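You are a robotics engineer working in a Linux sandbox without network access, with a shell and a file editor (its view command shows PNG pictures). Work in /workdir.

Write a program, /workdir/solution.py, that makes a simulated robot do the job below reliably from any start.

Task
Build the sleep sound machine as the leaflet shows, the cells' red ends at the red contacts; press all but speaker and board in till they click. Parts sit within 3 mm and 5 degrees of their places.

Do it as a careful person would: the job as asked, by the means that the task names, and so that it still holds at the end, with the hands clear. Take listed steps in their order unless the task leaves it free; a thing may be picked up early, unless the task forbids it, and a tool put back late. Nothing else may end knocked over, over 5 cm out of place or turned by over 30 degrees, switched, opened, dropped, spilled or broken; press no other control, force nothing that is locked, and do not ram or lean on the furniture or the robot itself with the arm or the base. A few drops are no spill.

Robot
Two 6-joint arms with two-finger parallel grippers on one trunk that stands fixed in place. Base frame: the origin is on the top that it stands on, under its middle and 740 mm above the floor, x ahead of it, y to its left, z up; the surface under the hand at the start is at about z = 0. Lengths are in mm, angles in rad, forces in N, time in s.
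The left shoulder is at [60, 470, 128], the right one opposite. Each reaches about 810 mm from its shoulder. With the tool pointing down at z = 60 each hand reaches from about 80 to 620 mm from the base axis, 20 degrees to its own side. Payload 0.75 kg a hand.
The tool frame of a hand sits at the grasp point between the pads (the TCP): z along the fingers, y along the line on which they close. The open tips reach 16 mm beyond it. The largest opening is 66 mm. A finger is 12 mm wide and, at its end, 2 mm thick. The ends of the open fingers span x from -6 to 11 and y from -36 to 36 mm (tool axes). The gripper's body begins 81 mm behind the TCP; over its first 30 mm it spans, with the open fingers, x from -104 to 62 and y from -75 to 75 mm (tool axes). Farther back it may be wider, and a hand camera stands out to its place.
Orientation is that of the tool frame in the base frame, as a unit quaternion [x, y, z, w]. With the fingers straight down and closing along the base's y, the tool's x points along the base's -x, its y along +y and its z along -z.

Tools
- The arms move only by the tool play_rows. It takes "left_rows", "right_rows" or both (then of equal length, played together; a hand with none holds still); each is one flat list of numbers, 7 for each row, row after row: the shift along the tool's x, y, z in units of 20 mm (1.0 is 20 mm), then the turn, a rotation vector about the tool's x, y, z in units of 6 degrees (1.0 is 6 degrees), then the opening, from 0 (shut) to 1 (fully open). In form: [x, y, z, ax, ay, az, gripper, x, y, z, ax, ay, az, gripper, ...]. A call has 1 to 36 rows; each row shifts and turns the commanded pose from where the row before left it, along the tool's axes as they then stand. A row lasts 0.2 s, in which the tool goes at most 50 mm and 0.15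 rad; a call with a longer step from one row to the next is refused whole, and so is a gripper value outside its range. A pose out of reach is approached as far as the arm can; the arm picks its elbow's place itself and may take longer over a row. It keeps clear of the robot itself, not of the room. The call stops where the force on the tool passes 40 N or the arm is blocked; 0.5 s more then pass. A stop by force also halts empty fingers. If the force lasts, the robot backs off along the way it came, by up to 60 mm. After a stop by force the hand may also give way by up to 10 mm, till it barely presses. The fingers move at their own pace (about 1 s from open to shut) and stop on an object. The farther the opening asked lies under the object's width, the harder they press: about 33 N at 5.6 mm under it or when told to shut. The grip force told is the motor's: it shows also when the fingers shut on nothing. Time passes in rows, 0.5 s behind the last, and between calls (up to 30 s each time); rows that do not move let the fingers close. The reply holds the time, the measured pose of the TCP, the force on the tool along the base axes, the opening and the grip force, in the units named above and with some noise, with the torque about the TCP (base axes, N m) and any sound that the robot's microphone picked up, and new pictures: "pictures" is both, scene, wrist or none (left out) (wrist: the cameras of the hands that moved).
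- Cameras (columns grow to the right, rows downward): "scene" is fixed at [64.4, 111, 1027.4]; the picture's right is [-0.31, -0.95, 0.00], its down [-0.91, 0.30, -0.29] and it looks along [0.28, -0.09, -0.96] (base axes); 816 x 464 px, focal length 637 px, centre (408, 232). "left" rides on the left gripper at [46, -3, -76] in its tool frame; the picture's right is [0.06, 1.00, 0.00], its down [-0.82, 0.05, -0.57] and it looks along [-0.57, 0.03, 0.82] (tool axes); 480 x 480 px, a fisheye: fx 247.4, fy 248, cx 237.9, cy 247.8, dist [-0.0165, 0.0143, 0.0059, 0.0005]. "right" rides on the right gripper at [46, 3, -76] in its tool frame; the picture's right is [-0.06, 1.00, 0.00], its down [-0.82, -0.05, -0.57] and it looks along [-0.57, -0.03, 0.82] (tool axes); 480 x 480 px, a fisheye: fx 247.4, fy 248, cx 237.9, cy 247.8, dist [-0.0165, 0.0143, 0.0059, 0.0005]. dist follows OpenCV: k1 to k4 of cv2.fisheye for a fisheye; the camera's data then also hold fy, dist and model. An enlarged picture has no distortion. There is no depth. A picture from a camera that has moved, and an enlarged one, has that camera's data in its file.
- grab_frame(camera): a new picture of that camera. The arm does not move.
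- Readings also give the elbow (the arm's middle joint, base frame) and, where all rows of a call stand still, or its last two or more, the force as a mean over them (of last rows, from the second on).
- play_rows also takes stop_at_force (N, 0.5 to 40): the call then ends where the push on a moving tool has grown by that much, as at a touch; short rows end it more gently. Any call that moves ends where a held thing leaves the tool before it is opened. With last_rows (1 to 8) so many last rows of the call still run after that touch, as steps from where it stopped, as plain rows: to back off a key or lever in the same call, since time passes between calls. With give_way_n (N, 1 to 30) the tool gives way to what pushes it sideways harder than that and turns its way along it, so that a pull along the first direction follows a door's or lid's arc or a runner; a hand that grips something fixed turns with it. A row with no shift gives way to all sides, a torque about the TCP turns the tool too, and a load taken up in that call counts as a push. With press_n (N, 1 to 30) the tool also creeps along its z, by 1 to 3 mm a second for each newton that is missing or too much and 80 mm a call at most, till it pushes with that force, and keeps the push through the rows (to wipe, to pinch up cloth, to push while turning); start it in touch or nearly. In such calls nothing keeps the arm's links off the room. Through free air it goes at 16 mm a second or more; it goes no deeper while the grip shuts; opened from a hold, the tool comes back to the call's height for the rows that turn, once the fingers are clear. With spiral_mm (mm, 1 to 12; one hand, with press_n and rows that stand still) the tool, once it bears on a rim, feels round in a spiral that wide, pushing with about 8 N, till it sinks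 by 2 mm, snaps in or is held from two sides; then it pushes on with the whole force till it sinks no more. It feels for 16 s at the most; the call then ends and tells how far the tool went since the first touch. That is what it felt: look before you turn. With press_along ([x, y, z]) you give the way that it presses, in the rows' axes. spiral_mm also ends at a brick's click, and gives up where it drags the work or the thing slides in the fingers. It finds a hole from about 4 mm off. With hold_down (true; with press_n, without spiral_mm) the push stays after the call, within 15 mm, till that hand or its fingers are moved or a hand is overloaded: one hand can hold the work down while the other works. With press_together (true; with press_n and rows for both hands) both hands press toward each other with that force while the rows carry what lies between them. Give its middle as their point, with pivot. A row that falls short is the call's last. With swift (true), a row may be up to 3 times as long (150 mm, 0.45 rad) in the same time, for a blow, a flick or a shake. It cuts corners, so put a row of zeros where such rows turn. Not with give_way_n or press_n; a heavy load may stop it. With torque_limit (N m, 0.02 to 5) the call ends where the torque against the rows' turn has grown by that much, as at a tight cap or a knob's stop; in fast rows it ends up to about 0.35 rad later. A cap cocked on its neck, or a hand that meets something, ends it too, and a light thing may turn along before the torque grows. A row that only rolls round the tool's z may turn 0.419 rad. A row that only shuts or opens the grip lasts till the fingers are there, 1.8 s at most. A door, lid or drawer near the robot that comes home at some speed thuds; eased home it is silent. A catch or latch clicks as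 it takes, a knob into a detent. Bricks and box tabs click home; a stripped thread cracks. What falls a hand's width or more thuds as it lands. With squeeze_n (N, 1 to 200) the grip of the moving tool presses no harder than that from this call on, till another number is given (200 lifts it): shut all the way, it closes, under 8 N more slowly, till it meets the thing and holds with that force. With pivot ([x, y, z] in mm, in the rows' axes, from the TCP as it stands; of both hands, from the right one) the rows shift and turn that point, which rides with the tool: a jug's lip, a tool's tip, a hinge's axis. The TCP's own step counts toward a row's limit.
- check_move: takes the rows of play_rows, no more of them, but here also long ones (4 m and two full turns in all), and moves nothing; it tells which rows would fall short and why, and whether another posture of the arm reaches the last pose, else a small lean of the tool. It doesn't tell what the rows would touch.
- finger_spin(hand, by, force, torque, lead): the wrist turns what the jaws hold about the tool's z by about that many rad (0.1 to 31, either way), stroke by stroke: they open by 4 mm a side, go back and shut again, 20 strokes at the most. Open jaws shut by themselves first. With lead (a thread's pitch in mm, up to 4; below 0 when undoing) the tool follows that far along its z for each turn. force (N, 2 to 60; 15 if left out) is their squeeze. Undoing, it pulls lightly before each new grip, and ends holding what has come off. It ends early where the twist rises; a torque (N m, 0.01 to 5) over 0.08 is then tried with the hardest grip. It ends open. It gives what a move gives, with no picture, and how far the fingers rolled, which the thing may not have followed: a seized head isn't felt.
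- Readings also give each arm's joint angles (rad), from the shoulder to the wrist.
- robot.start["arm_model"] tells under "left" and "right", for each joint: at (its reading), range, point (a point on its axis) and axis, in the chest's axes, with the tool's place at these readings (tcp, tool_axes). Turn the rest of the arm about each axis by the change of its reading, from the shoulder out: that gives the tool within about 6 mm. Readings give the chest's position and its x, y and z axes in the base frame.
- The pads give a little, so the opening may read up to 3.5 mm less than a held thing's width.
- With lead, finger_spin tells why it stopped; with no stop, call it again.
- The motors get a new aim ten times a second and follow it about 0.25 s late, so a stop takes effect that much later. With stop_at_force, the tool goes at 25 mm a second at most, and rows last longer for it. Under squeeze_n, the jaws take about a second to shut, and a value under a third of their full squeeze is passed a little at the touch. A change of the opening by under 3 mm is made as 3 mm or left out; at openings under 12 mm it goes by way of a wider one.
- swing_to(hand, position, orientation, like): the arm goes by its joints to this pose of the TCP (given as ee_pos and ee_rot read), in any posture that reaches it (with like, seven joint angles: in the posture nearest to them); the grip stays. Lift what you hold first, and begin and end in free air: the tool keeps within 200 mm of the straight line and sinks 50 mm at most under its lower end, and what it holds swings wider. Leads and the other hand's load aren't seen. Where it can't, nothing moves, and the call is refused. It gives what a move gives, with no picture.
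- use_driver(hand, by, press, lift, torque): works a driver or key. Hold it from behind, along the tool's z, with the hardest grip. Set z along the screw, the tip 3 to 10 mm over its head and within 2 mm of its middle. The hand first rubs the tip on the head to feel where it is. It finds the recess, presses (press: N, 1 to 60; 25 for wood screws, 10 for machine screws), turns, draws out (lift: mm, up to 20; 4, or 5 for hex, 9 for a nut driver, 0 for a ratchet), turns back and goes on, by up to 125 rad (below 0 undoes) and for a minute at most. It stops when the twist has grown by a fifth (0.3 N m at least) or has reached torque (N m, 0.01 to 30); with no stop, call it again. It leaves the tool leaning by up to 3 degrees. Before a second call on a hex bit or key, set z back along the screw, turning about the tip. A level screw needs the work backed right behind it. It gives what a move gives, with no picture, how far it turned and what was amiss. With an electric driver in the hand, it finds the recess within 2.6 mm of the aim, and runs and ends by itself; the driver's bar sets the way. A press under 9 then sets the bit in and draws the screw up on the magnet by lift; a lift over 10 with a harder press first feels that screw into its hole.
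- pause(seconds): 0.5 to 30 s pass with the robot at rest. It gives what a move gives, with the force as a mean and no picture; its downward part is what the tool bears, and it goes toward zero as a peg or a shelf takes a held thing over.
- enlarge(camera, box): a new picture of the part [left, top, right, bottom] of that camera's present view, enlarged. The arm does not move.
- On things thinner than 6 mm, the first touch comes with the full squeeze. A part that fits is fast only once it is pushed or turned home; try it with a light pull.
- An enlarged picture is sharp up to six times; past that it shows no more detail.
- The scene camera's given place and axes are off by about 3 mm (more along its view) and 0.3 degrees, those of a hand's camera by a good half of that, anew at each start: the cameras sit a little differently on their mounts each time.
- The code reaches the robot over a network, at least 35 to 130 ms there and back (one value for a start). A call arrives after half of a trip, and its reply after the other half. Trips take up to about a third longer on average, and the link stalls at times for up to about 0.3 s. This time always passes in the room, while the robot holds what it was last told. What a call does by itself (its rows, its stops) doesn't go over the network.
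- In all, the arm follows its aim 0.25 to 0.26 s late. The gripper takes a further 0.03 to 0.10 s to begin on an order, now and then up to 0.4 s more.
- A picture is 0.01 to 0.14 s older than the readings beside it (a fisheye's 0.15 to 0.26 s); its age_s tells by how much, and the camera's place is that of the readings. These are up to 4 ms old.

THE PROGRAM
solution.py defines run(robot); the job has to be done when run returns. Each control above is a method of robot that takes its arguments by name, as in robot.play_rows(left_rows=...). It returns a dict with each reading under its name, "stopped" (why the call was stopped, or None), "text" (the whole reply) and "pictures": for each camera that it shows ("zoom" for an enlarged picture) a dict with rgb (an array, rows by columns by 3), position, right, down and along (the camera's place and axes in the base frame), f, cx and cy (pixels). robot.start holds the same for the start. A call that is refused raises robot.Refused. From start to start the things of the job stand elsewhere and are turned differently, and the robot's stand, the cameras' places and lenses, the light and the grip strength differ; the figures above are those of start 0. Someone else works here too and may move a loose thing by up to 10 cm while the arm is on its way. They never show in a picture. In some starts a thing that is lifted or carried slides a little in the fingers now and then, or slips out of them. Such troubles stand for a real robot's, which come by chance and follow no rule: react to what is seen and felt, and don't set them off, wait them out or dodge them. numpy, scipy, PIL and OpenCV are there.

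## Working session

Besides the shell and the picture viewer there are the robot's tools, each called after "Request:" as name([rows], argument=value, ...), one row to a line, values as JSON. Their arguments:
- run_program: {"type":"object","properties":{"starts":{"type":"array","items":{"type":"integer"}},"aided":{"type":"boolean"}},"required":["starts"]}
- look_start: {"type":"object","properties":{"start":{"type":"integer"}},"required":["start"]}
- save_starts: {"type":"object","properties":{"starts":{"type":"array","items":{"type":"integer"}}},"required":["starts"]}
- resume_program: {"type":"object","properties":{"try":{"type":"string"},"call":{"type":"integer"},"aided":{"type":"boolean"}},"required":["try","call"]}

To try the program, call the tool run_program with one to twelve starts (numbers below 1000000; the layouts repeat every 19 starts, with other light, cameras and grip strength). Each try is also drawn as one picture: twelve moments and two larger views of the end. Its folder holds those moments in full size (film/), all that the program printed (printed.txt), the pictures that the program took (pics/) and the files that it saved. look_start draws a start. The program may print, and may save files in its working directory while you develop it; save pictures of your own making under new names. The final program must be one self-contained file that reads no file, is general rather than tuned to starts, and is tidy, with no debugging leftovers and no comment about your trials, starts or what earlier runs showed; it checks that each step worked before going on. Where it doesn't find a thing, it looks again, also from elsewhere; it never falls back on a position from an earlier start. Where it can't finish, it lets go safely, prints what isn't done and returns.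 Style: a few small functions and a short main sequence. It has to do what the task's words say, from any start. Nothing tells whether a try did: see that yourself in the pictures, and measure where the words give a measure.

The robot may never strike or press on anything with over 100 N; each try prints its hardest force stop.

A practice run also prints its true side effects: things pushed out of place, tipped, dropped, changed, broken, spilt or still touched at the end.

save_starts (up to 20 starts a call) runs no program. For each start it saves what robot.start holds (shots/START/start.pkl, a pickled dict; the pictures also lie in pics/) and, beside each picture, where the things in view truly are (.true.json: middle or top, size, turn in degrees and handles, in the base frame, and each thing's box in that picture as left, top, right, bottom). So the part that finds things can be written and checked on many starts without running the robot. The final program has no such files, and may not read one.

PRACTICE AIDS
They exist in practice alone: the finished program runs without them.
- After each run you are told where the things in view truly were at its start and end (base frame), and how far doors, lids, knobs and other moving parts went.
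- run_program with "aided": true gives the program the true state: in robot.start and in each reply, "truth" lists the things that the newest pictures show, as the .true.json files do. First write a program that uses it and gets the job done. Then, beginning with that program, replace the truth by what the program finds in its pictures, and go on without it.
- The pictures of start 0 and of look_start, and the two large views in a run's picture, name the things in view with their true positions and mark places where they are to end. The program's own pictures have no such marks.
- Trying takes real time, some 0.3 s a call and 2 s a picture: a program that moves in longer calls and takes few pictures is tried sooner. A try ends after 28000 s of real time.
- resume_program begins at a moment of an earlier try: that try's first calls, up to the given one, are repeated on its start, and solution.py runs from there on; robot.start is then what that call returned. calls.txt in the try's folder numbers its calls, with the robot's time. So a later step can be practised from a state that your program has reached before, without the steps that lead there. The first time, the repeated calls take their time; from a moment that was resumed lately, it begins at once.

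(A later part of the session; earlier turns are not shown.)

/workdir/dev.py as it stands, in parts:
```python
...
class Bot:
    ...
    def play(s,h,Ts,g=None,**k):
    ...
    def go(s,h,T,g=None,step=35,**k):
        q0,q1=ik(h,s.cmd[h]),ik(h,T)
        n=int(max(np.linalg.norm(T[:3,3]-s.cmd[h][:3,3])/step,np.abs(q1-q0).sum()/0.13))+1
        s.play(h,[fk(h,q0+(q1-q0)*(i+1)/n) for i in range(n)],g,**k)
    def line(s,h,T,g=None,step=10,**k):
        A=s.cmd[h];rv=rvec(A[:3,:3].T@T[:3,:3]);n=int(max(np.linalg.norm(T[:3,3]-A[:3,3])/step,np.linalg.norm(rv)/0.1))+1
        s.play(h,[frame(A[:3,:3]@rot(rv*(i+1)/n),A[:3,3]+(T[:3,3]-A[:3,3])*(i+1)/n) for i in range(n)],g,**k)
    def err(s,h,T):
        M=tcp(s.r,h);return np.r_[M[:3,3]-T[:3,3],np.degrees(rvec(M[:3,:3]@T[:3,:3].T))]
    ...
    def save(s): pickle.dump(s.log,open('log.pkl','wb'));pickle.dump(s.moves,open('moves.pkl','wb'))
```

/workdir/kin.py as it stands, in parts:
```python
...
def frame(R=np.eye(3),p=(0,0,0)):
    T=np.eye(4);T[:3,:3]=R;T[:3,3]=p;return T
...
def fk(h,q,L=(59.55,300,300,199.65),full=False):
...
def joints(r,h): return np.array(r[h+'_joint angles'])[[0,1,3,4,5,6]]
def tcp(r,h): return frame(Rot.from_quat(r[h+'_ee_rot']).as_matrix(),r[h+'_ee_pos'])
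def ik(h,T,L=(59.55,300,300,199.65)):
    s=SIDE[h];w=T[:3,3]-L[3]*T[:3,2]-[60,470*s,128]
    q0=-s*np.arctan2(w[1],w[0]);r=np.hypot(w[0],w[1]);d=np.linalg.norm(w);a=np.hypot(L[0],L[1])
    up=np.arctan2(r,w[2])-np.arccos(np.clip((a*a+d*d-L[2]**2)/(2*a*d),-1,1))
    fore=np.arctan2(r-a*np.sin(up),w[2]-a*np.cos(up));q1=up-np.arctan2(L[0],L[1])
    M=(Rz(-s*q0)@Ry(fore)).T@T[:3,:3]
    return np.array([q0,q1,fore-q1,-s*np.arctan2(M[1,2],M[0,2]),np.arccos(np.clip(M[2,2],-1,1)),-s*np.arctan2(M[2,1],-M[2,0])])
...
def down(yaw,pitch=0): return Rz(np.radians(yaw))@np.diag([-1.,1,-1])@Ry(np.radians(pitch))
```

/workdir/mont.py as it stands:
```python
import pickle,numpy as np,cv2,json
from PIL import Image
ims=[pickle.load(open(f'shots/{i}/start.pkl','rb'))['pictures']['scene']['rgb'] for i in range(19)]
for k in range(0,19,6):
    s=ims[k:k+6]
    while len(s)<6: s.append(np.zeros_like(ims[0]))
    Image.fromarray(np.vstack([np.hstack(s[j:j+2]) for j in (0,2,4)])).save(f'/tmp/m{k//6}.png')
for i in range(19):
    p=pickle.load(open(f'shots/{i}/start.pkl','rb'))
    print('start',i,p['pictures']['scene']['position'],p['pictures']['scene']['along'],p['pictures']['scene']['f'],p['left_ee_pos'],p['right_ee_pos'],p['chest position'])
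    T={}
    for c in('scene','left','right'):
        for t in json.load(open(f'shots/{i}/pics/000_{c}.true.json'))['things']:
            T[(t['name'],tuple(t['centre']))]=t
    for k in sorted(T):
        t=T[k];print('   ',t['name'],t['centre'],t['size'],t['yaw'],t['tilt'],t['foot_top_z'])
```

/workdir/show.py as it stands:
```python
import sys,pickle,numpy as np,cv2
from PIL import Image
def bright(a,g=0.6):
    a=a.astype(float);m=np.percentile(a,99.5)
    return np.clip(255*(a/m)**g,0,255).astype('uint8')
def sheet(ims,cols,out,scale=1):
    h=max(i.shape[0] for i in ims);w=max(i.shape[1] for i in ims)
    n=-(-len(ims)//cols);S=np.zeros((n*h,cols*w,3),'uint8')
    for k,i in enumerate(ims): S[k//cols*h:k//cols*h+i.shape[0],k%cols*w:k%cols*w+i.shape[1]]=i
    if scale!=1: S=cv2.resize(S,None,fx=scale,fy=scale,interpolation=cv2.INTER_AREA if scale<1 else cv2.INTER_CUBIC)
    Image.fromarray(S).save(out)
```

```bash
cd /workdir && cat t1.py t2.py t4.py; cat base.py; cat solution.py; python3 mont.py | head -60
```

```text
from ba import *
def make(r0,h0,a1,b1,r1,h1,cf,rx,ro,ri,rh,p0,p1,py,pr,ph,pinr,pinh,c0,c1,cy,cw,ct,ch,cw0,ct0,ch0,k0,k1,ki,ko,ka,kb,kh,xx,xl,xw):
    S=[box(0,0,80,29,0,h0,DARK,r0),box(0,0,a1,b1,h0,h1-cf,DARK,r1),cyl(rx,0,ro,h1,rh,DARK),cyl(rx,0,ri,rh,rh,DARK)]
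    for s in(-1,1):
        S+=[cyl(x,s*py,pr,h1,ph,DARK) for x in(p0,p1)]
        S+=[box(c1,s*cy,ct,cw,h1,ch,RED),box(c0,s*cy,ct0,cw0,h1,ch0,DARK),box(xx,s*cy,xl,xw,h1,h1,RED),box(xx,s*cy,xw,xl,h1,h1,RED)]
        S+=[box(x,s*y,ka,kb,h1,kh,DARK) for x in(k0,k1) for y in(ki,ko)]
    S+=[cyl(x,-py,pinr,ph,pinh,DARK) for x in(p0,p1)]
    return np.array(S,float)
par=dict(r0=8,h0=5,a1=77,b1=26,r1=5,h1=10,cf=1,rx=-50,ro=16,ri=13,rh=21,p0=-12,p1=68,py=17,pr=4,ph=27,pinr=2,pinh=33,c0=0,c1=55.5,cy=13,cw=5,ct=1,ch=22,cw0=5,ct0=1,ch0=22,k0=8.5,k1=47,ki=4,ko=22,ka=2.7,kb=1.4,kh=16,xx=39,xl=4,xw=.9)
S=make(**par);V=sviews('chassis',S)
par=bundle(make,par,list(par),V,(8,6,5,4,4,3,3,2,2,2));S=make(**par)
W=wviews('chassis',S)
for v in W: v[1]=fit(v[0],S,v[1],occ=v[2])[0]
par=bundle(make,par,list(par),V+W,(3,3,2,2,2));S=make(**par)
for c,T,occ in W:
    e=campose(c)@T@inv(frame(Rz(np.radians(-91))));print((campose(c)@T)[:3,3],np.degrees(rvec(e[:3,:3])))
sheet([draw(v[0],S,v[1],2,occ=v[2])[300:720] for v in [V[1],V[3]]],1,'/tmp/a.png')
from ba import *
import time
A=lambda *s:np.array(s,float)
def cover(r,h,cf,ro,ri,rh,bx,br,p0,p1,py,pr,kx,ky,ka,kb,a,b):
    return A(box(0,0,a,b,0,h,METAL,r,cf,1),cyl(-50,0,ro,h,rh,METAL),cyl(-50,0,ri,rh,rh,METAL),cyl(bx,0,br,h,h,HOLE),*[cyl(x,py,pr,h,h,HOLE) for x in(p0,p1)],box(kx,ky,ka,kb,h,h,HOLE))
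pc=dict(r=9,h=37.4,cf=2,ro=22.5,ri=20.5,rh=41,bx=-7,br=3.8,p0=20,p1=56,py=-10,pr=4.8,kx=38,ky=15,ka=14.2,kb=5.5,a=80,b=29)
ims=[]
def go(name,make,par,V,rounds=(4,3,3,2,2,2),show=(0,),fixed=(),prior=(3,3,3,.005,.005,.01),step=1):
    for v in V: t=time.time();v[1],f=fit(v[0],make(**par),v[1],prior if len(v)>3 else (4,4,4,.05,.05,.04),step=step*1.5,occ=v[2]);print('%.2f %d %.2fs'%(f['q'],f['n'],time.time()-t),end='; ')
    print(name);par=bundle(make,par,[k for k in par if k not in fixed],V,rounds,step=step);S=make(**par)
    for i in show:
        im=draw(V[i][0],S,V[i][1],1,occ=V[i][2]);ims.append(im[:464,max(0,im.shape[1]//2-300):][:,:600])
    return par
S=cover(**pc);V=sviews('cover',S,9);W=wviews('cover',S,yaws=(-4,-2,0,2,4));go('cover',cover,pc,V+W,show=(3,),fixed=('p0','p1','bx','kx','py','ky'))
for c,T,occ in W:
    e=campose(c)@T@inv(frame(Rz(np.radians(-97))));print((campose(c)@T)[:3,3],np.degrees(rvec(e[:3,:3])))
f=lambda r,z0,z1,c:A(cyl(0,0,r,z0,z1,METAL,c));p=dict(r=23.5,z0=6,z1=15,c=2);go('grille',f,p,sviews('grille',f(**p),3),fixed=('z1',),show=(1,))
sheet(ims,3,'/tmp/a.png',.7)
from t3 import *
# lines: endpoints (x, outward, z); free coordinate index for both ends
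Ln=np.array([[[5.5,0,15],[-2,0,15]],[[-3.7,0,13],[-14,0,-45]],[[6.3,0,12],[20,0,-40]],[[6.3,2.6,13],[19,17,-35]],[[2,0,-11],[-8,0,-55]],[[3.5,0,-11],[12,0,-42]]],float)
NS=[6,24,20,24,16,12]
def fpts(Ln,g):
    P=[];D=[]
    for s in(-1,1):
        for (a,b),n in zip(Ln,NS):
            t=(np.arange(n)[:,None]+.5)/n;P.append((a+(b-a)*t+[0,g/2,0])*[1,s,1]);D.append(np.tile((b-a)*[1,s,1]/np.linalg.norm(b-a),(n,1)))
    return np.vstack(P),np.vstack(D)
POL=np.concatenate([np.repeat([1,1,0,-1,0,0],NS)*s for s in(1,-1)])
def ffit(c,T,Ln,g,prior=(1.5,1.5,1.5,.02,.02,.02),starts=150):
    K=np.diag(1/np.square(prior));T0=T;P,D=fpts(Ln,g)
    for rnd in range(3):
        u,n=normals(c,T,P,D);J=np.stack([((pix(c,app(delta(e*1e-4)@T,P))-u)*n).sum(1)/1e-4 for e in np.eye(6)],1)
        Dl=T@inv(T0);x0=np.r_[Dl[:3,3],rvec(Dl[:3,:3])];X=np.zeros((1,6));w=4
        if rnd==0: X=RNG.normal(size=(starts,6))*prior;w=20
        d,r=peaks(c,u,n,0*P,w);x,hit,H=solve(J,d,r*np.where(POL,1,.4)[:,None],K,x0,X,(4,2.5,1.5,1) if rnd==0 else (1.5,.8),.5);T=delta(x)@T
    return T,hit.mean()
V=[]
for i in range(19):
    s=pickle.load(open(f'shots/{i}/start.pkl','rb'))
    for h in SIDE: V.append([h,[(s['pictures'][h],66.)],inv(mount(h))])
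V.append(['left',[(l['full'],l['r']['left_gripper_width']) for l in WR[:4]],inv(mount('left'))])
free=[(0,0,2),(0,1,2)]+[(l,e,0) for l in(1,2,3,4,5) for e in(0,1)]+[(3,0,1),(3,1,1)]
for it in range(7):
    if it in(0,2,4):
        for v in V: v[2],q=ffit(v[1][0][0],inv(mount(v[0])),Ln,v[1][0][1]);print('%.2f'%q,end=' ')
    nf=len(free);N=nf+6*len(V);A=[];d=[];W=[];w=[5,4,4,3,2,2,2][it];x0=np.zeros(N)
    for i,(h,cs,T) in enumerate(V):
        Dl=T@mount(h);x0[nf+6*i:nf+6*i+6]=np.r_[Dl[:3,3],rvec(Dl[:3,:3])]
        for c,g in cs:
            P,D=fpts(Ln,g);u,n=normals(c,T,P,D);dd,r=search(c,u,n,0*P,w);J=np.zeros((len(u),N))
            for j,k in enumerate(free):
                L2=Ln.copy();L2[k]+=1e-3;J[:,j]=((pix(c,app(T,fpts(L2,g)[0]))-u)*n).sum(1)/1e-3
            for j,e in enumerate(np.eye(6)): J[:,nf+6*i+j]=((pix(c,app(delta(e*1e-4)@T,P))-u)*n).sum(1)/1e-4
            A.append(J);d.append(dd);W.append((r/.3)**2)
    A=np.vstack(A);d=np.concatenate(d);W0=np.concatenate(W);K=np.diag([.05]*nf+[1/1.**2]*3*0+([1/1.**2]*3+[1/.015**2]*3)*len(V));x=np.zeros(N)
    for s in(w,w/2,w/3,w/4):
        W=W0/(1+((d-A@x)/s)**2)**2;x=np.linalg.solve(A.T@(W[:,None]*A)+K,A.T@(W*d)-K@x0)
    for j,k in enumerate(free): Ln[k]+=x[j]
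    for i,v in enumerate(V): v[2]=delta(x[nf+6*i:nf+6*i+6])@v[2]
    print('rms',np.sqrt((W*(d-A@x)**2).sum()/W.sum()))
print(np.round(Ln,2).tolist())
X=(x0+x)[nf:].reshape(-1,6)*[1,1,1,57.3,57.3,57.3];print(X[:38:2].mean(0),X[:38:2].std(0),X[1:38:2].mean(0),X[1:38:2].std(0),X[-1],sep='\n')
ims=[]
for h,cs,T in V[-1:]+V[3:4]:
  for c,g in cs[::2]:
    im=cv2.resize(bright(c['rgb'],.45),None,fx=2,fy=2,interpolation=cv2.INTER_CUBIC)
    for u in pix(c,app(T,fpts(Ln,g)[0])): cv2.circle(im,tuple(np.round(u*2+.5).astype(int)),1,(255,0,0),-1)
    ims.append(im[360:800,60:900])
sheet(ims[:2],2,'/tmp/a.png')
import numpy as np, cv2, pickle, time
from scipy.spatial.transform import Rotation as Rot
from PIL import Image
def down(yaw):
    return Rot.from_euler('z',yaw,degrees=True).as_matrix()@np.diag([-1.,1,-1])
def pose(r,h): return np.array(r[h+'_ee_pos'],float),Rot.from_quat(r[h+'_ee_rot']).as_matrix()
def rows(p0,R0,p1,R1,g,step=40,turn=0.14,n=None):
    rv=Rot.from_matrix(R0.T@R1).as_rotvec()
    n=n or max(1,int(np.ceil(max(np.linalg.norm(p1-p0)/step,np.linalg.norm(rv)/turn))))
    out=[];R=R0
    for i in range(n):
        out+=list(R.T@(p1-p0)/n/20)+list(rv/n/np.radians(6))+[g]
        R=R@Rot.from_rotvec(rv/n).as_matrix()
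    return [float(x) for x in out]
def proj(c,P):
    d=np.atleast_2d(P)-c['position'];x,y,z=d@c['right'],d@c['down'],d@c['along']
    if c.get('model')=='fisheye':
        r=np.hypot(x,y);t=np.arctan2(r,z);k=c['dist'];td=t*(1+k[0]*t**2+k[1]*t**4+k[2]*t**6+k[3]*t**8)
        return np.c_[c['cx']+c['f']*td*x/r,c['cy']+c['fy']*td*y/r]
    return np.c_[c['cx']+c['f']*x/z,c['cy']+c.get('fy',c['f'])*y/z]
CAMP={'left':np.array([46,-3,-76.]),'right':np.array([46,3,-76.])}
class Bot:
    def __init__(s,robot): s.robot=robot; s.r=robot.start; s.log=[]
    def go(s,h,p,R,g=1,**k):
        p0,R0=pose(s.r,h)
        s.r=s.robot.play_rows(**{h+'_rows':rows(p0,R0,np.array(p,float),R,g)},**k)
        p1,R1=pose(s.r,h);print(h,np.round(p),np.round(p1-p,1),np.round(np.degrees(Rot.from_matrix(R1@R.T).as_rotvec()),2),s.r['stopped'])
    def shot(s,h,P,rad,name):
        f=s.robot.grab_frame(camera=h); c=f['pictures'][h]
        u=proj(c,P)[0]; w=c['f']*rad/np.linalg.norm(P-c['position'])
        z=s.robot.enlarge(camera=h,box=[int(max(0,u[0]-w)),int(max(0,u[1]-w)),int(min(480,u[0]+w)),int(min(480,u[1]+w))])
        zz=z['pictures']['zoom']
        print(name,z['text'],{k:(v if k!='rgb' else v.shape) for k,v in zz.items()})
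        s.log.append(dict(name=name,h=h,full=c,zoom=zz,r={k:v for k,v in s.r.items() if k!='pictures'}))
    def save(s): pickle.dump(s.log,open('log.pkl','wb'))
def truth(r,name): return [t for t in r['truth'] if name in t['name']]
import sys; sys.path.insert(0,'/workdir')
from dev import *
def run(robot):
    b=Bot(robot)
    b.go('right',frame(down(0),[380,-420,260]));b.go('left',frame(down(0),[400,420,260]))
    f=robot.grab_frame(camera='scene');c=f['pictures']['scene']
    for t in f['truth']:
        if 'tray' in t['name'] or 'leaf' in t['name'] or 'cell' in t['name']: continue
        P=np.array(t['centre']);u=proj(c,P)[0];w=c['f']*(max(t['size'])/2+8)/np.linalg.norm(P-c['position'])
        for cam,uu,ww in [(c,u,w)]:
            try: z=robot.enlarge(camera='scene',box=[int(max(0,u[0]-w)),int(max(0,u[1]-w*.8)),int(min(816,u[0]+w)),int(min(464,u[1]+w*.8))])
            except robot.Refused as e: print(e);continue
            b.log.append(dict(name=t['name'],h='scene',zoom=z['pictures']['zoom'],t=t))
    b.save()
start 0 [  64.4  111.  1027.4] [ 0.2778 -0.0922 -0.9562] 637.4 [334.6, 109.9, 211.4] [328.0, -129.0, 211.9] [-0.1, -0.0, 128.0]
    cell tray [319.0, 276.0, 7.0] [220.0, 220.0, 14.0] -89.0 0 [0.0, 14.0]
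    circuit board [371.0, 354.0, 25.0] [92.0, 46.0, 28.0] 169.0 13 [4.0, 47.0]
    control knob [166.0, -340.0, 8.0] [22.0, 22.0, 16.0] -150.0 0 [0.0, 16.0]
    control knob [267.0, -248.0, 12.0] [22.0, 22.0, 16.0] -96.0 0 [4.0, 20.0]
    cover tray [332.0, -254.0, 6.0] [220.0, 220.0, 12.0] -96.0 0 [0.0, 12.0]
    leaflet [584.0, 38.0, 133.0] [420.0, 193.0, 265.0] -95.0 0 [0.0, 265.0]
    lithium cell [248.0, 327.0, 11.0] [50.0, 14.0, 14.0] -89.0 0 [4.0, 18.0]
    lithium cell [293.0, 328.0, 11.0] [50.0, 14.0, 14.0] 91.0 0 [4.0, 18.0]
    power button [316.0, -258.0, 11.0] [14.0, 14.0, 13.0] -96.0 0 [4.0, 17.0]
    small speaker [273.0, 222.0, 19.0] [45.0, 45.0, 30.0] -89.0 0 [4.0, 34.0]
    sound cartridge [318.0, -313.0, 23.0] [26.0, 9.0, 37.0] -96.0 0 [5.0, 42.0]
    sound machine chassis [357.0, 25.0, 17.0] [160.0, 58.0, 34.0] 17.0 0 [0.0, 34.0]
    sound machine cover [389.0, -260.0, 25.0] [160.0, 58.0, 41.0] -96.0 0 [4.0, 45.0]
    speaker grille [292.0, -195.0, 12.0] [47.0, 47.0, 15.0] -96.0 0 [4.0, 19.0]
start 1 [-90.3 439.6 870.4] [ 0.3528 -0.4906 -0.7968] 637.4 [321.0, 146.5, 261.0] [307.0, -173.2, 253.1] [-0.0, 0.1, 128.1]
    cell tray [270.0, 285.0, 7.0] [220.0, 220.0, 14.0] -90.0 0 [0.0, 14.0]
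    circuit board [350.0, 190.0, 25.0] [92.0, 46.0, 28.0] 140.0 8 [4.0, 46.0]
    control knob [-6.0, -233.0, 8.0] [22.0, 22.0, 16.0] -46.0 0 [0.0, 16.0]
    control knob [212.0, -216.0, 12.0] [22.0, 22.0, 16.0] -86.0 0 [4.0, 20.0]
    cover tray [276.0, -212.0, 6.0] [220.0, 220.0, 12.0] -86.0 0 [0.0, 12.0]
    leaflet [526.0, 63.0, 133.0] [420.0, 193.0, 265.0] -92.0 0 [0.0, 265.0]
    lithium cell [200.0, 338.0, 11.0] [50.0, 14.0, 14.0] -90.0 0 [4.0, 18.0]
    lithium cell [245.0, 338.0, 11.0] [50.0, 14.0, 14.0] 90.0 0 [4.0, 18.0]
    power button [262.0, -218.0, 11.0] [14.0, 14.0, 13.0] -86.0 0 [4.0, 17.0]
    small speaker [222.0, 233.0, 19.0] [45.0, 45.0, 30.0] -90.0 0 [4.0, 34.0]
    sound cartridge [272.0, -272.0, 23.0] [26.0, 9.0, 37.0] -86.0 0 [5.0, 42.0]
    sound machine chassis [230.0, 22.0, 17.0] [160.0, 58.0, 34.0] 168.0 0 [0.0, 34.0]
    sound machine cover [334.0, -208.0, 25.0] [160.0, 58.0, 41.0] -86.0 0 [4.0, 45.0]
    speaker grille [228.0, -160.0, 12.0] [47.0, 47.0, 15.0] -86.0 0 [4.0, 19.0]
start 2 [-95.9  15.6 650.9] [ 0.4767  0.1152 -0.8715] 316.2 [340.2, 89.9, 210.9] [302.0, -182.2, 250.6] [0.2, -0.0, 128.0]
    cell tray [235.0, 244.0, 7.0] [220.0, 220.0, 14.0] -88.0 0 [0.0, 14.0]
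    circuit board [158.0, 345.0, 25.0] [92.0, 46.0, 28.0] 170.0 0 [11.0, 39.0]
    control knob [70.0, -295.0, 8.0] [22.0, 22.0, 16.0] 86.0 0 [0.0, 16.0]
    control knob [155.0, -265.0, 12.0] [22.0, 22.0, 16.0] -90.0 0 [4.0, 20.0]
    cover tray [220.0, -265.0, 6.0] [220.0, 220.0, 12.0] -90.0 0 [0.0, 12.0]
    leaflet [501.0, -41.0, 133.0] [420.0, 193.0, 265.0] -90.0 0 [0.0, 265.0]
    lithium cell [163.0, 293.0, 11.0] [50.0, 14.0, 14.0] -88.0 0 [4.0, 18.0]
    lithium cell [208.0, 296.0, 11.0] [50.0, 14.0, 14.0] 92.0 0 [4.0, 18.0]
    power button [205.0, -270.0, 11.0] [14.0, 14.0, 13.0] -90.0 0 [4.0, 17.0]
    small speaker [189.0, 190.0, 19.0] [45.0, 45.0, 30.0] -88.0 0 [4.0, 34.0]
    sound cartridge [212.0, -325.0, 23.0] [26.0, 9.0, 37.0] -90.0 0 [5.0, 42.0]
    sound machine chassis [258.0, -24.0, 17.0] [160.0, 58.0, 34.0] -89.0 0 [0.0, 34.0]
    sound machine cover [278.0, -265.0, 25.0] [160.0, 58.0, 41.0] -90.0 0 [4.0, 45.0]
    speaker grille [175.0, -210.0, 12.0] [47.0, 47.0, 15.0] -90.0 0 [4.0, 19.0]
start 3 [-342.  -566.8  367.8] [ 0.6982  0.6582 -0.2817] 637.4 [339.2, 96.7, 236.1] [330.2, -123.7, 212.1] [-0.0, -0.1, 127.9]
    cell tray [275.0, 290.0, 7.0] [220.0, 220.0, 14.0] -94.0 0 [0.0, 14.0]
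    circuit board [347.0, 197.0, 24.0] [92.0, 46.0, 28.0] -38.0 7 [4.0, 44.0]
    control knob [163.0, -251.0, 12.0] [22.0, 22.0, 16.0] -121.0 0 [4.0, 20.0]
    control knob [205.0, -205.0, 12.0] [22.0, 22.0, 16.0] -104.0 0 [4.0, 20.0]
    cover tray [268.0, -220.0, 6.0] [220.0, 220.0, 12.0] -104.0 0 [0.0, 12.0]
    leaflet [533.0, 27.0, 133.0] [420.0, 193.0, 265.0] -87.0 0 [0.0, 265.0]
    lithium cell [209.0, 348.0, 11.0] [50.0, 14.0, 14.0] -94.0 0 [4.0, 18.0]
    lithium cell [254.0, 345.0, 11.0] [50.0, 14.0, 14.0] 86.0 0 [4.0, 18.0]
    power button [252.0, -221.0, 11.0] [14.0, 14.0, 13.0] -104.0 0 [4.0, 17.0]
    small speaker [224.0, 241.0, 19.0] [45.0, 45.0, 30.0] -94.0 0 [4.0, 34.0]
    sound cartridge [246.0, -276.0, 23.0] [26.0, 9.0, 37.0] -104.0 0 [5.0, 42.0]
    sound machine chassis [288.0, 6.0, 17.0] [160.0, 58.0, 34.0] -46.0 0 [0.0, 34.0]
    sound machine cover [324.0, -234.0, 25.0] [160.0, 58.0, 41.0] -104.0 0 [4.0, 45.0]
    speaker grille [237.0, -156.0, 12.0] [47.0, 47.0, 15.0] -104.0 0 [4.0, 19.0]Traceback (most recent call last):
  File "/workdir/mont.py", line 16, in <module>
    t=T[k];print('   ',t['name'],t['centre'],t['size'],t['yaw'],t['tilt'],t['foot_top_z'])
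           ~~~~~^^^^^^^^^^^^^^^^^^^^^^^^^^^^^^^^^^^^^^^^^^^^^^^^^^^^^^^^^^^^^^^^^^^^^^^^^^
BrokenPipeError: [Errno 32] Broken pipe
```

View /workdir/start0/pics/000_scene.png

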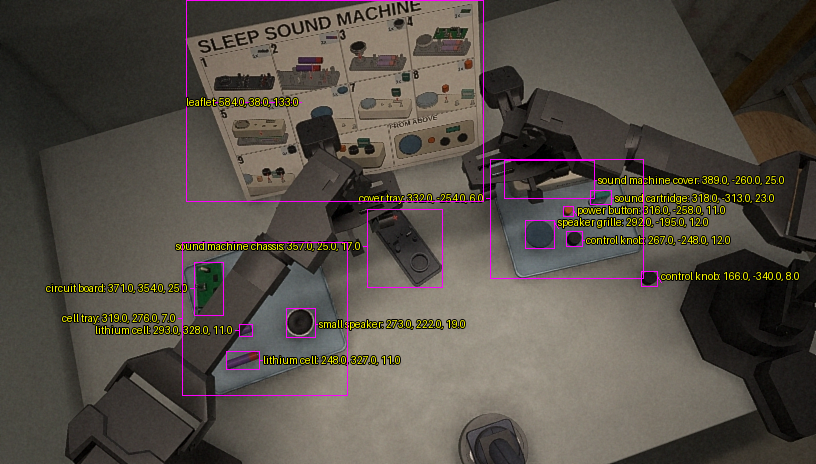

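View /workdir/start0/pics/000_left.png

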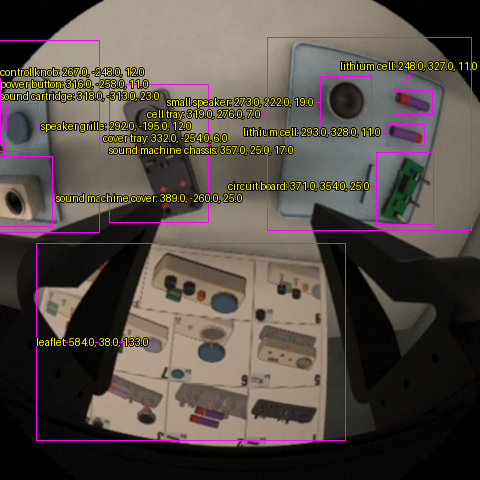

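```bash
cd /workdir && cat > solution.py <<'E'
import sys; sys.path.insert(0,'/workdir')
from dev import *
def run(robot):
    b=Bot(robot);h='left';rng=np.random.default_rng(0)
    b.go('right',frame(down(0),[380,-320,260]))
    T=frame(down(0),[300,60,120]);b.go(h,T);q=ik(h,T)
    def show(n): print(n,'t %.1f'%b.r['time'],b.err(h,T),(joints(b.r,h)-q)*1000,(ik(h,tcp(b.r,h))-q)*1000,b.r[h+'_ft_force'])
    show('arr')
    for s in(1,2,4,8): b.r=robot.pause(seconds=s);show('pause%d'%s)
    print('staircase')
    for k in [0,3,6,9,12,15,20,25,30,40,35,30,25,20,15,10,5,0,-5,-10,-15,-20,-30,-20,-10,0]:
        b.play(h,[fk(h,q+k*1e-3)]);show('k%d'%k)
    for amp,n in((.03,12),(.03,24),(.02,12),(.02,8)):
      for rep in range(2):
        b.play(h,[fk(h,q+rng.choice([-1,1],6)*.03)]*2)
        b.play(h,[fk(h,q+amp*(1-(i//2*2)/n)*(-1)**(i//2)) for i in range(n)]+[T]);show('dither %s %s'%(amp,n))
E
```

```text
(no output)
```

Request:
run_program(starts=[14], aided=true)

```text
start 14: the program crashed; ended at 46 s after 34 calls; force stops 0; side effects: none; picture: runs/007_start14/film.png
truly, at the start (base frame, mm): sound machine chassis middle [333.0, 17.0, 17.0], turned -91.0 degrees; small speaker middle [290.0, 240.0, 19.0], turned -83.0 degrees; circuit board middle [396.0, 290.0, 26.0], turned -168.0 degrees; lithium cell middle [255.0, 341.0, 11.0], turned -83.0 degrees; lithium cell middle [299.0, 347.0, 11.0], turned 97.0 degrees; sound machine cover middle [380.0, -233.0, 25.0], turned -97.0 degrees; speaker grille middle [284.0, -166.0, 12.0], turned -97.0 degrees; sound cartridge middle [307.0, -285.0, 23.0], turned -97.0 degrees; power button middle [307.0, -229.0, 11.0], turned -97.0 degrees; control knob middle [258.0, -219.0, 12.0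], turned -97.0 degrees; control knob middle [222.0, -300.0, 12.0], turned 64.0 degrees; cover tray middle [322.0, -226.0, 6.0], turned -97.0 degrees; cell tray middle [331.0, 297.0, 7.0], turned -83.0 degrees; leaflet middle [585.0, 24.0, 133.0], turned -87.0 degrees
truly, at the end (base frame, mm): sound machine chassis middle [333.0, 17.0, 17.0], turned -91.0 degrees; small speaker middle [290.0, 240.0, 19.0], turned -83.0 degrees; circuit board middle [396.0, 290.0, 26.0], turned -168.0 degrees; lithium cell middle [255.0, 341.0, 11.0], turned -83.0 degrees; lithium cell middle [299.0, 347.0, 11.0], turned 97.0 degrees; sound machine cover middle [380.0, -233.0, 25.0], turned -97.0 degrees; speaker grille middle [284.0, -166.0, 12.0], turned -97.0 degrees; sound cartridge middle [307.0, -285.0, 23.0], turned -97.0 degrees; power button middle [307.0, -229.0, 11.0], turned -97.0 degrees; control knob middle [258.0, -219.0, 12.0], turned -97.0 degrees; control knob middle [222.0, -300.0, 12.0], turned 64.0 degrees; cell tray middle [331.0, 297.0, 7.0], turned -83.0 degrees; cover tray middle [322.0, -226.0, 6.0], turned -97.0 degrees; leaflet middle [585.0, 24.0, 133.0], turned -87.0 degrees
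15.1  16.79] [11.64 27.68 21.83 10.41 13.74 17.54] [0.4, -3.6, -2.8]
k5 t 36.7 [ -7.1    2.3  -14.5    2.06   1.37   0.23] [ 9.79 21.73 14.58  3.    8.1  12.79] [ 9.29 21.58 14.97  3.06  6.6  12.68] [2.1, -3.3, -3.7]
k0 t 37.6 [ -2.9    2.3  -10.9    1.49   1.03   0.34] [ 2.79 17.73  7.58  2.    6.1   5.79] [ 1.76 17.93  8.35  2.59  5.24  7.26] [1.8, -2.2, -3.0]
k-5 t 38.4 [ 1.2   1.5  -6.5   0.57  0.11 -0.23] [-3.21  8.73  5.58 -3.   -5.9  -6.21] [-2.36  8.93  7.69 -3.43 -6.99 -5.69] [2.7, -5.5, -2.0]
k-10 t 39.4 [ 7.    1.8  -3.2   0.11 -0.34 -0.11] [-11.21   8.73  -3.42  -5.    -5.9  -15.21] [-11.99   8.43  -2.74  -6.29  -7.07 -12.78] [1.0, -2.3, -3.7]
k-15 t 40.2 [ 9.6   1.1   0.8  -0.34 -1.26 -0.23] [-13.21   1.73  -6.42 -14.   -10.9  -15.21] [-11.9    1.91  -5.62 -16.04 -12.78 -12.87] [0.6, -2.4, -4.0]
k-20 t 41.3 [14.7  -0.7   7.5  -1.49 -2.18 -0.23] [-18.21  -5.27 -15.42 -19.   -19.9  -18.21] [-17.75  -5.37 -16.03 -19.23 -20.57 -18.2 ] [1.6, -2.1, -2.7]
k-30 t 42.1 [23.3   1.8  13.1  -2.06 -2.98 -0.23] [-32.21 -12.27 -23.42 -26.   -21.9  -34.21] [-33.15 -11.25 -24.89 -25.2  -22.09 -32.66] [0.9, -3.1, -3.0]
k-20 t 43.0 [18.8  -0.5  13.6  -2.06 -2.75 -0.11] [-23.21 -12.27 -25.42 -23.   -19.9  -23.21] [-23.94 -11.52 -26.28 -22.3  -18.02 -22.03] [2.5, -2.5, -1.1]
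k-10 t 43.9 [11.3  -1.   10.1  -1.6  -1.95 -0.11] [-13.21 -12.27 -15.42 -14.   -14.9  -15.21] [-13.14 -12.06 -14.17 -14.91 -15.3  -12.47] [2.4, -3.6, 2.1]
k0 t 44.7 [ 2.7  -0.5   6.7  -0.57 -0.8  -0.23] [ -1.21 -10.27  -6.42  -7.    -0.9   -4.21] [-1.44 -9.06 -8.03 -7.1   1.37 -4.19] [0.0, -0.1, 2.2]
Traceback (most recent call last):
  File "solution.py", line 16, in run
    b.play(h,[fk(h,q+amp*(1-(i//2*2)/n)*(-1)**(i//2)) for i in range(n)]+[T]);show('dither %s %s'%(amp,n))
    ~~~~~~^^^^^^^^^^^^^^^^^^^^^^^^^^^^^^^^^^^^^^^^^^^^^^^^^^^^^^^^^^^^^^^^^^^
  File "/workdir/dev.py", line 16, in play
    s.r=s.robot.play_rows(**{h+'_rows':[float(x) for x in rows]},**k)
        ~~~~~~~~~~~~~~~~~^^^^^^^^^^^^^^^^^^^^^^^^^^^^^^^^^^^^^^^^^^^^
Refused: row 3 steps farther than a row can; nothing moved
```

```bash
cd /workdir && head -24 runs/007_start14/printed.txt
```

```text
arr t 4.3 [ 0.4   0.6   7.7  -0.34 -0.23  0.  ] [ -3.21 -12.27  -8.42   2.    13.1   -3.21] [ -1.19 -11.16  -8.14  -0.42  12.1   -1.12] [1.4, -0.2, 3.3]
pause1 t 5.9 [ 0.2   0.5   7.2  -0.34 -0.11  0.  ] [ -1.21 -10.27  -6.42   2.    11.1   -3.21] [ -1.45 -10.18  -8.01   1.33  12.01  -1.67] [0.1, 0.0, 2.5]
pause2 t 8.6 [ 0.2   0.6   6.7  -0.34 -0.11  0.  ] [ -1.21 -10.27  -6.42   2.    11.1   -3.21] [ -1.56 -10.19  -6.31   1.34  10.32  -1.78] [0.4, 0.9, 2.0]
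pause4 t 13.2 [ 0.1   0.8   5.9  -0.23 -0.11  0.  ] [-1.21 -8.27 -4.42  2.   11.1  -3.21] [-1.16 -9.26 -5.1   0.3   9.9  -1.21] [0.0, 0.4, 1.2]
pause8 t 21.9 [-0.1   0.8   4.5  -0.11  0.   -0.11] [-1.21 -6.27 -4.42  0.   10.1  -3.21] [-1.1  -6.79 -4.32  1.03  9.39 -3.28] [-0.9, 1.2, 1.6]
staircase
k0 t 22.7 [-0.1   0.8   4.5  -0.11  0.   -0.11] [-1.21 -6.27 -4.42  0.   10.1  -3.21] [-1.1  -6.79 -4.32  1.03  9.39 -3.28] [-1.2, 1.4, 0.9]
k3 t 23.6 [-1.1   1.5   1.9   0.11  0.    0.  ] [ 0.79 -6.27  3.58  0.    4.1  -1.21] [ 0.83 -6.62  4.2  -1.03  4.14  1.02] [1.7, -2.0, 3.0]
k6 t 24.4 [-2.4   1.3   1.2   0.11  0.23  0.  ] [ 0.79 -6.27  5.58  3.    4.1   0.79] [ 1.96 -6.43  6.29  2.49  3.89  1.5 ] [-0.2, 0.0, 2.4]
k9 t 25.3 [-4.8   1.7  -1.1   0.46  0.57  0.11] [ 5.79 -5.27 10.58  3.    4.1   5.79] [ 4.99 -4.56 11.13  4.74  5.36  6.12] [-0.2, -0.1, 2.8]
k12 t 26.1 [-7.    2.1  -4.6   0.92  1.15  0.23] [ 5.79  0.73 14.58 10.    8.1   5.79] [ 6.61  1.22 13.88  9.53  8.74  8.82] [-0.7, 2.8, 0.7]
k15 t 27.0 [-9.7   1.   -6.    1.03  1.26  0.23] [12.79  3.73 14.58 10.   10.1  12.79] [12.39  2.8  16.14 10.44  7.57 14.4 ] [-0.4, 0.3, 2.1]
k20 t 27.8 [-13.4    2.3  -11.2    1.95   2.06   0.11] [16.79 10.73 23.58 14.   13.1  14.79] [16.02 11.05 21.06 14.91 15.18 15.14] [-1.7, 3.3, 0.1]
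k25 t 28.7 [-17.6    1.8  -13.9    2.29   2.52   0.  ] [23.79 14.73 26.58 19.   16.1  19.79] [22.55 13.99 25.87 19.3  16.49 18.76] [1.0, -0.5, 2.4]
k30 t 29.5 [-22.4    2.7  -17.6    2.87   3.21   0.57] [26.79 15.73 35.58 26.   18.1  31.79] [27.94 16.43 35.3  25.76 19.02 32.77] [-1.3, 1.2, 1.6]
k40 t 30.4 [-31.3    3.2  -24.4    4.36   4.59   0.46] [40.79 29.73 37.58 35.   36.1  42.79] [40.17 30.33 38.12 35.67 36.33 41.03] [-1.3, 1.4, 1.4]
k35 t 31.2 [-30.6    3.7  -24.8    4.47   4.59   0.46] [37.79 31.73 38.58 35.   37.1  38.79] [38.78 31.55 37.61 34.57 37.44 39.86] [-3.1, 5.1, 0.2]
k30 t 32.2 [-26.3    4.7  -24.8    4.35   4.13   0.57] [31.79 31.73 37.58 28.   32.1  35.79] [32.39 31.54 37.09 27.82 32.47 36.76] [-1.7, 3.2, -1.2]
k25 t 33.1 [-22.8    4.1  -22.9    4.01   3.78   0.57] [26.79 31.73 31.58 24.   30.1  30.79] [27.58 31.75 29.62 24.9  31.72 32.62] [-1.0, 2.2, -0.9]
k20 t 34.2 [-18.5    1.9  -21.9    3.21   2.98   0.46] [23.79 29.73 26.58 19.   16.1  26.79] [24.29 31.39 25.61 18.95 17.18 28.42] [-0.8, 1.7, -4.3]
k15 t 35.0 [-15.2    3.5  -21.2    3.1    2.75   0.46] [16.79 29.73 24.58 17.   16.1  21.79] [17.7  28.92 27.05 15.91 14.62 22.44] [-0.7, -0.5, -2.4]
k10 t 35.8 [-11.     4.   -19.2    2.87   2.29   0.46] [10.79 28.73 21.58 10.   15.1  16.79] [11.64 27.68 21.83 10.41 13.74 17.54] [0.4, -3.6, -2.8]
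k5 t 36.7 [ -7.1    2.3  -14.5    2.06   1.37   0.23] [ 9.79 21.73 14.58  3.    8.1  12.79] [ 9.29 21.58 14.97  3.06  6.6  12.68] [2.1, -3.3, -3.7]
k0 t 37.6 [ -2.9    2.3  -10.9    1.49   1.03   0.34] [ 2.79 17.73  7.58  2.    6.1   5.79] [ 1.76 17.93  8.35  2.59  5.24  7.26] [1.8, -2.2, -3.0]
```

```bash
cd /workdir && cat > solution.py <<'E'
import sys; sys.path.insert(0,'/workdir')
from dev import *
np.set_printoptions(precision=1)
def run(robot):
    b=Bot(robot);h='left';rng=np.random.default_rng(0)
    b.go('right',frame(down(0),[380,-320,260]))
    T=frame(down(0),[300,60,120]);b.go(h,T);q=ik(h,T)
    def show(n): print(n,b.err(h,T),(joints(b.r,h)-q)*1000)
    show('arr')
    for k in range(6): b.play(h,[T@frame(p=[0,0,.02*(-1)**k])]);show('tiny')
    for k in range(4): b.play(h,[T@frame(p=[0,0,.02*(-1)**k]) for k in range(10)]);show('tiny10')
    for k in range(4): b.play(h,[T@frame(p=[0,0,.5*(-1)**k]) for k in range(10)]);show('half10')
    W=np.array([.5,1,.7,.5,.5,.5])*[1,1,-1,1,1,1]
    for amp,n,per in((.025,12,2),(.025,24,2),(.025,12,1),(.025,24,1)):
      for rep in range(3):
        b.play(h,[fk(h,q+rng.choice([-1,1],6)*.02*W)]*2+[T])
        b.play(h,[fk(h,q+W*amp*(1-(i//per*per)/n)*(-1)**(i//per)) for i in range(n)]+[T]);show('dither %s %s %s'%(amp,n,per))
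    for rep in range(4):
        b.play(h,[T@frame(p=[0,0,-20])]*3);b.line(h,T,step=2);show('descend')
    print(b.r['text'])
E
```

```text
(no output)
```

Request:
run_program(starts=[14])

```text
start 14: the program ran to its end; ended at 116 s after 48 calls; force stops 0; side effects: none; picture: runs/008_start14/film.png
truly, at the start (base frame, mm): sound machine chassis middle [333.0, 17.0, 17.0], turned -91.0 degrees; small speaker middle [290.0, 240.0, 19.0], turned -83.0 degrees; circuit board middle [396.0, 290.0, 26.0], turned -168.0 degrees; lithium cell middle [255.0, 341.0, 11.0], turned -83.0 degrees; lithium cell middle [299.0, 347.0, 11.0], turned 97.0 degrees; sound machine cover middle [380.0, -233.0, 25.0], turned -97.0 degrees; speaker grille middle [284.0, -166.0, 12.0], turned -97.0 degrees; sound cartridge middle [307.0, -285.0, 23.0], turned -97.0 degrees; power button middle [307.0, -229.0, 11.0], turned -97.0 degrees; control knob middle [258.0, -219.0, 12.0], turned -97.0 degrees; control knob middle [222.0, -300.0, 12.0], turned 64.0 degrees; cover tray middle [322.0, -226.0, 6.0], turned -97.0 degrees; cell tray middle [331.0, 297.0, 7.0], turned -83.0 degrees; leaflet middle [585.0, 24.0, 133.0], turned -87.0 degrees
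truly, at the end (base frame, mm): sound machine chassis middle [333.0, 17.0, 17.0], turned -91.0 degrees; small speaker middle [290.0, 240.0, 19.0], turned -83.0 degrees; circuit board middle [396.0, 290.0, 26.0], turned -168.0 degrees; lithium cell middle [255.0, 341.0, 11.0], turned -83.0 degrees; lithium cell middle [299.0, 347.0, 11.0], turned 97.0 degrees; sound machine cover middle [380.0, -233.0, 25.0], turned -97.0 degrees; speaker grille middle [284.0, -166.0, 12.0], turned -97.0 degrees; sound cartridge middle [307.0, -285.0, 23.0], turned -97.0 degrees; power button middle [307.0, -229.0, 11.0], turned -97.0 degrees; control knob middle [258.0, -219.0, 12.0], turned -97.0 degrees; control knob middle [222.0, -300.0, 12.0], turned 64.0 degrees; cell tray middle [331.0, 297.0, 7.0], turned -83.0 degrees; cover tray middle [322.0, -226.0, 6.0], turned -97.0 degrees; leaflet middle [585.0, 24.0, 133.0], turned -87.0 degrees
 -8.3 -3.4  2.  10.1 -4.2]
tiny10 [-0.4  0.9  4.8 -0.1 -0.1 -0.1] [-1.2 -8.3 -3.4  2.  10.1 -4.2]
tiny10 [-0.5  0.9  4.4 -0.1  0.  -0.1] [-1.2 -8.3 -3.4  2.  10.1 -3.2]
half10 [-0.1  0.4  3.7 -0.2 -0.1 -0.1] [-1.2 -6.3 -3.4  0.   6.1 -3.2]
half10 [ 0.   0.3  3.6 -0.2 -0.1 -0.1] [-1.2 -5.3 -3.4  0.   6.1 -3.2]
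half10 [ 0.   0.4  3.2 -0.1 -0.1 -0.1] [-1.2 -5.3 -3.4  0.   6.1 -3.2]
half10 [-0.6  0.8  2.   0.   0.  -0.1] [-1.2 -5.3  0.6  0.   6.1 -3.2]
dither 0.025 12 2 [ 0.4  1.1 -1.7  0.1 -0.1  0.1] [-1.2 -1.3  7.6 -2.  -3.9  0.8]
dither 0.025 12 2 [ 1.5  0.4 -3.2  0.3  0.   0. ] [-3.2  7.7  0.6 -2.  -2.9 -3.2]
dither 0.025 12 2 [-0.5 -0.6 -2.5  0.3  0.  -0.1] [ 2.8  5.7 -1.4 -2.   1.1  0.8]
dither 0.025 24 2 [-0.2  0.9 -3.   0.6  0.2  0.3] [ 0.8  7.7 -1.4 -2.   4.1  5.8]
dither 0.025 24 2 [ 1.   2.6 -4.4  0.6  0.2  0.1] [-4.2  5.7  7.6 -2.  -0.9 -3.2]
dither 0.025 24 2 [ 0.7  1.2  0.2  0.1 -0.1  0.1] [-1.2 -1.3  2.6 -3.   1.1  0.8]
dither 0.025 12 1 [ 1.3  1.7 -0.5  0.5 -0.1  0.3] [-3.2  1.7 -1.4 -3.   4.1  2.8]
dither 0.025 12 1 [-0.2  1.5 -3.6  0.3  0.1  0.2] [-1.2  1.7  7.6 -2.  -0.9  2.8]
dither 0.025 12 1 [-0.4 -0.7 -2.8  0.3  0.1  0.2] [ 2.8  7.7 -3.4 -2.   3.1  3.8]
dither 0.025 24 1 [ 0.5  1.6 -3.6  0.7  0.2  0.2] [-1.2  7.7  0.6 -2.   4.1  0.8]
dither 0.025 24 1 [ 0.2  0.8 -2.9  0.6  0.2  0.2] [-1.2  7.7 -3.4  0.   6.1  0.8]
dither 0.025 24 1 [ 1.3  0.8 -3.7  0.5  0.2  0.3] [-3.2  8.7 -3.4 -2.   4.1  0.8]
descend [ 0.2 -0.7  0.2  0.3  0.1  0.2] [  0.8   5.7 -10.4   0.   10.1   3.8]
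descend [ 0.  -0.4  0.4  0.2  0.   0.2] [ 0.8  3.7 -8.4  0.   8.1  3.8]
descend [-0.2  0.   1.   0.3  0.1  0.2] [ 0.8  3.7 -8.4  0.  11.1  2.8]
descend [ 0.1 -0.3  0.8  0.1  0.   0.2] [ 0.8  1.7 -6.4  0.   6.1  2.8]
time: 115.6
left_ee_pos: [300.1, 59.7, 120.8]
left_ee_rot: [-0.002, 1.0, 0.001, 0.0]
left_ft_force: [2.8, -4.2, 2.3]
left_wrist_torque: [0.25, 0.11, 0.05]
left_gripper_width: 66.1
left_grip_force: 0.1
left_joint angles: [1.042, 0.436, 0.0, 1.316, 0.0, 1.391, 1.044]
left_elbow: [150.9, 313.9, 374.9]
right_ee_pos: [377.8, -320.0, 260.4]
right_ee_rot: [0.0, 1.0, 0.002, -0.004]
right_ft_force: [-0.4, 1.0, -0.5]
right_wrist_torque: [-0.01, -0.02, -0.05]
right_gripper_width: 66.1
right_grip_force: 0.1
right_joint angles: [0.438, -0.019, 0.0, 1.485, 0.007, 1.679, 0.438]
right_elbow: [109.0, -447.0, 429.1]
left joints allow a turn about the tool's z of: [4.014, -1.92]
chest position: [-0.1, -0.2, 128.0]
chest axes: [[1.0, 0.0, 0.0], [0.0, 1.0, 0.0], [0.0, 0.0, 1.0]]
```

```bash
cd /workdir && cat > solution.py <<'E'
import sys; sys.path.insert(0,'/workdir')
from dev import *
def run(robot):
    b=Bot(robot);h='left';rng=np.random.default_rng(0)
    b.go('right',frame(down(0),[380,-320,260]))
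    T=frame(down(0),[300,60,120]);b.go(h,T);q=ik(h,T);W=np.array([1,1,-1,1,1,1]);b.moves=[]
    for rep in range(2):
        for k in list(np.arange(-25,25,1.))+list(np.arange(25,-25,-1.)): b.play(h,[fk(h,q+W*k*1e-3)])
    b.save()
E
cat > p.py <<'E'
import pickle,glob,sys
from kin import *
import matplotlib;matplotlib.use('Agg');import matplotlib.pyplot as plt
M=pickle.load(open(sorted(glob.glob('runs/*/moves.pkl'))[-1],'rb'))
qc=np.array([m[1] for m in M]);qm=np.array([ik(m[0],m[3]) for m in M]);qr=np.array([m[2] for m in M]);q=qc.mean(0)
f,a=plt.subplots(2,3,figsize=(13,7))
for j in range(6):
    x=a[j//3,j%3];x.plot((qc-q)[:100,j]*1e3,(qm-q)[:100,j]*1e3,'.-',(qc-q)[100:,j]*1e3,(qm-q)[100:,j]*1e3,'.-');x.grid()
plt.tight_layout();plt.savefig('/tmp/a.png',dpi=80)
E
python3 -c "import matplotlib"
```

```text
Traceback (most recent call last):
  File "<string>", line 1, in <module>
    import matplotlib
ModuleNotFoundError: No module named 'matplotlib'
```

Request:
run_program(starts=[14], aided=true)

```text
start 14: the program ran to its end; ended at 176 s after 202 calls; force stops 0; side effects: none; picture: runs/009_start14/film.png
truly, at the start (base frame, mm): sound machine chassis middle [333.0, 17.0, 17.0], turned -91.0 degrees; small speaker middle [290.0, 240.0, 19.0], turned -83.0 degrees; circuit board middle [396.0, 290.0, 26.0], turned -168.0 degrees; lithium cell middle [255.0, 341.0, 11.0], turned -83.0 degrees; lithium cell middle [299.0, 347.0, 11.0], turned 97.0 degrees; sound machine cover middle [380.0, -233.0, 25.0], turned -97.0 degrees; speaker grille middle [284.0, -166.0, 12.0], turned -97.0 degrees; sound cartridge middle [307.0, -285.0, 23.0], turned -97.0 degrees; power button middle [307.0, -229.0, 11.0], turned -97.0 degrees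; control knob middle [258.0, -219.0, 12.0], turned -97.0 degrees; control knob middle [222.0, -300.0, 12.0], turned 64.0 degrees; cover tray middle [322.0, -226.0, 6.0], turned -97.0 degrees; cell tray middle [331.0, 297.0, 7.0], turned -83.0 degrees; leaflet middle [585.0, 24.0, 133.0], turned -87.0 degrees
truly, at the end (base frame, mm): sound machine chassis middle [333.0, 17.0, 17.0], turned -91.0 degrees; small speaker middle [290.0, 240.0, 19.0], turned -83.0 degrees; circuit board middle [396.0, 290.0, 26.0], turned -168.0 degrees; lithium cell middle [255.0, 341.0, 11.0], turned -83.0 degrees; lithium cell middle [299.0, 347.0, 11.0], turned 97.0 degrees; sound machine cover middle [380.0, -233.0, 25.0], turned -97.0 degrees; speaker grille middle [284.0, -166.0, 12.0], turned -97.0 degrees; sound cartridge middle [307.0, -285.0, 23.0], turned -97.0 degrees; power button middle [307.0, -229.0, 11.0], turned -97.0 degrees; control knob middle [258.0, -219.0, 12.0], turned -97.0 degrees; control knob middle [222.0, -300.0, 12.0], turned 64.0 degrees; cell tray middle [331.0, 297.0, 7.0], turned -83.0 degrees; leaflet middle [585.0, 24.0, 133.0], turned -87.0 degrees; cover tray middle [322.0, -226.0, 6.0], turned -97.0 degrees
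```

```bash
cd /workdir && cat >> show.py <<'E'
def plot(series,w=400,h=300,title=''):
    im=np.full((h,w,3),255,'uint8');X=np.concatenate([s[0] for s in series]);Y=np.concatenate([s[1] for s in series])
    x0,x1,y0,y1=X.min(),X.max()+1e-9,Y.min(),Y.max()+1e-9
    for k,(x,y) in enumerate(series):
        p=np.c_[10+(np.array(x)-x0)/(x1-x0)*(w-20),h-10-(np.array(y)-y0)/(y1-y0)*(h-20)].astype(np.int32);c=[(220,0,0),(0,0,220),(0,150,0),(200,120,0),(150,0,150),(0,150,150)][k%6]
        cv2.polylines(im,[p],False,c,1,cv2.LINE_AA);[cv2.circle(im,tuple(int(v) for v in u),2,c,-1) for u in p]
    cv2.putText(im,'%s x %.1f..%.1f y %.1f..%.1f'%(title,x0,x1,y0,y1),(5,12),0,.4,(0,0,0));return im
E
cat > p.py <<'E'
import pickle,glob,sys
from kin import *
from show import *
M=pickle.load(open(sorted(glob.glob('runs/*/moves.pkl'))[-1],'rb'))
qc=np.array([m[1] for m in M]);qm=np.array([ik(m[0],m[3]) for m in M]);qr=np.array([m[2] for m in M]);q=qc.mean(0)
sheet([plot([((qc-q)[s,j]*1e3,(qm-q)[s,j]*1e3) for s in(slice(0,100),slice(100,200))]) for j in range(6)],3,'/tmp/a.png')
E
python3 p.py
```

```text
(no output)
```

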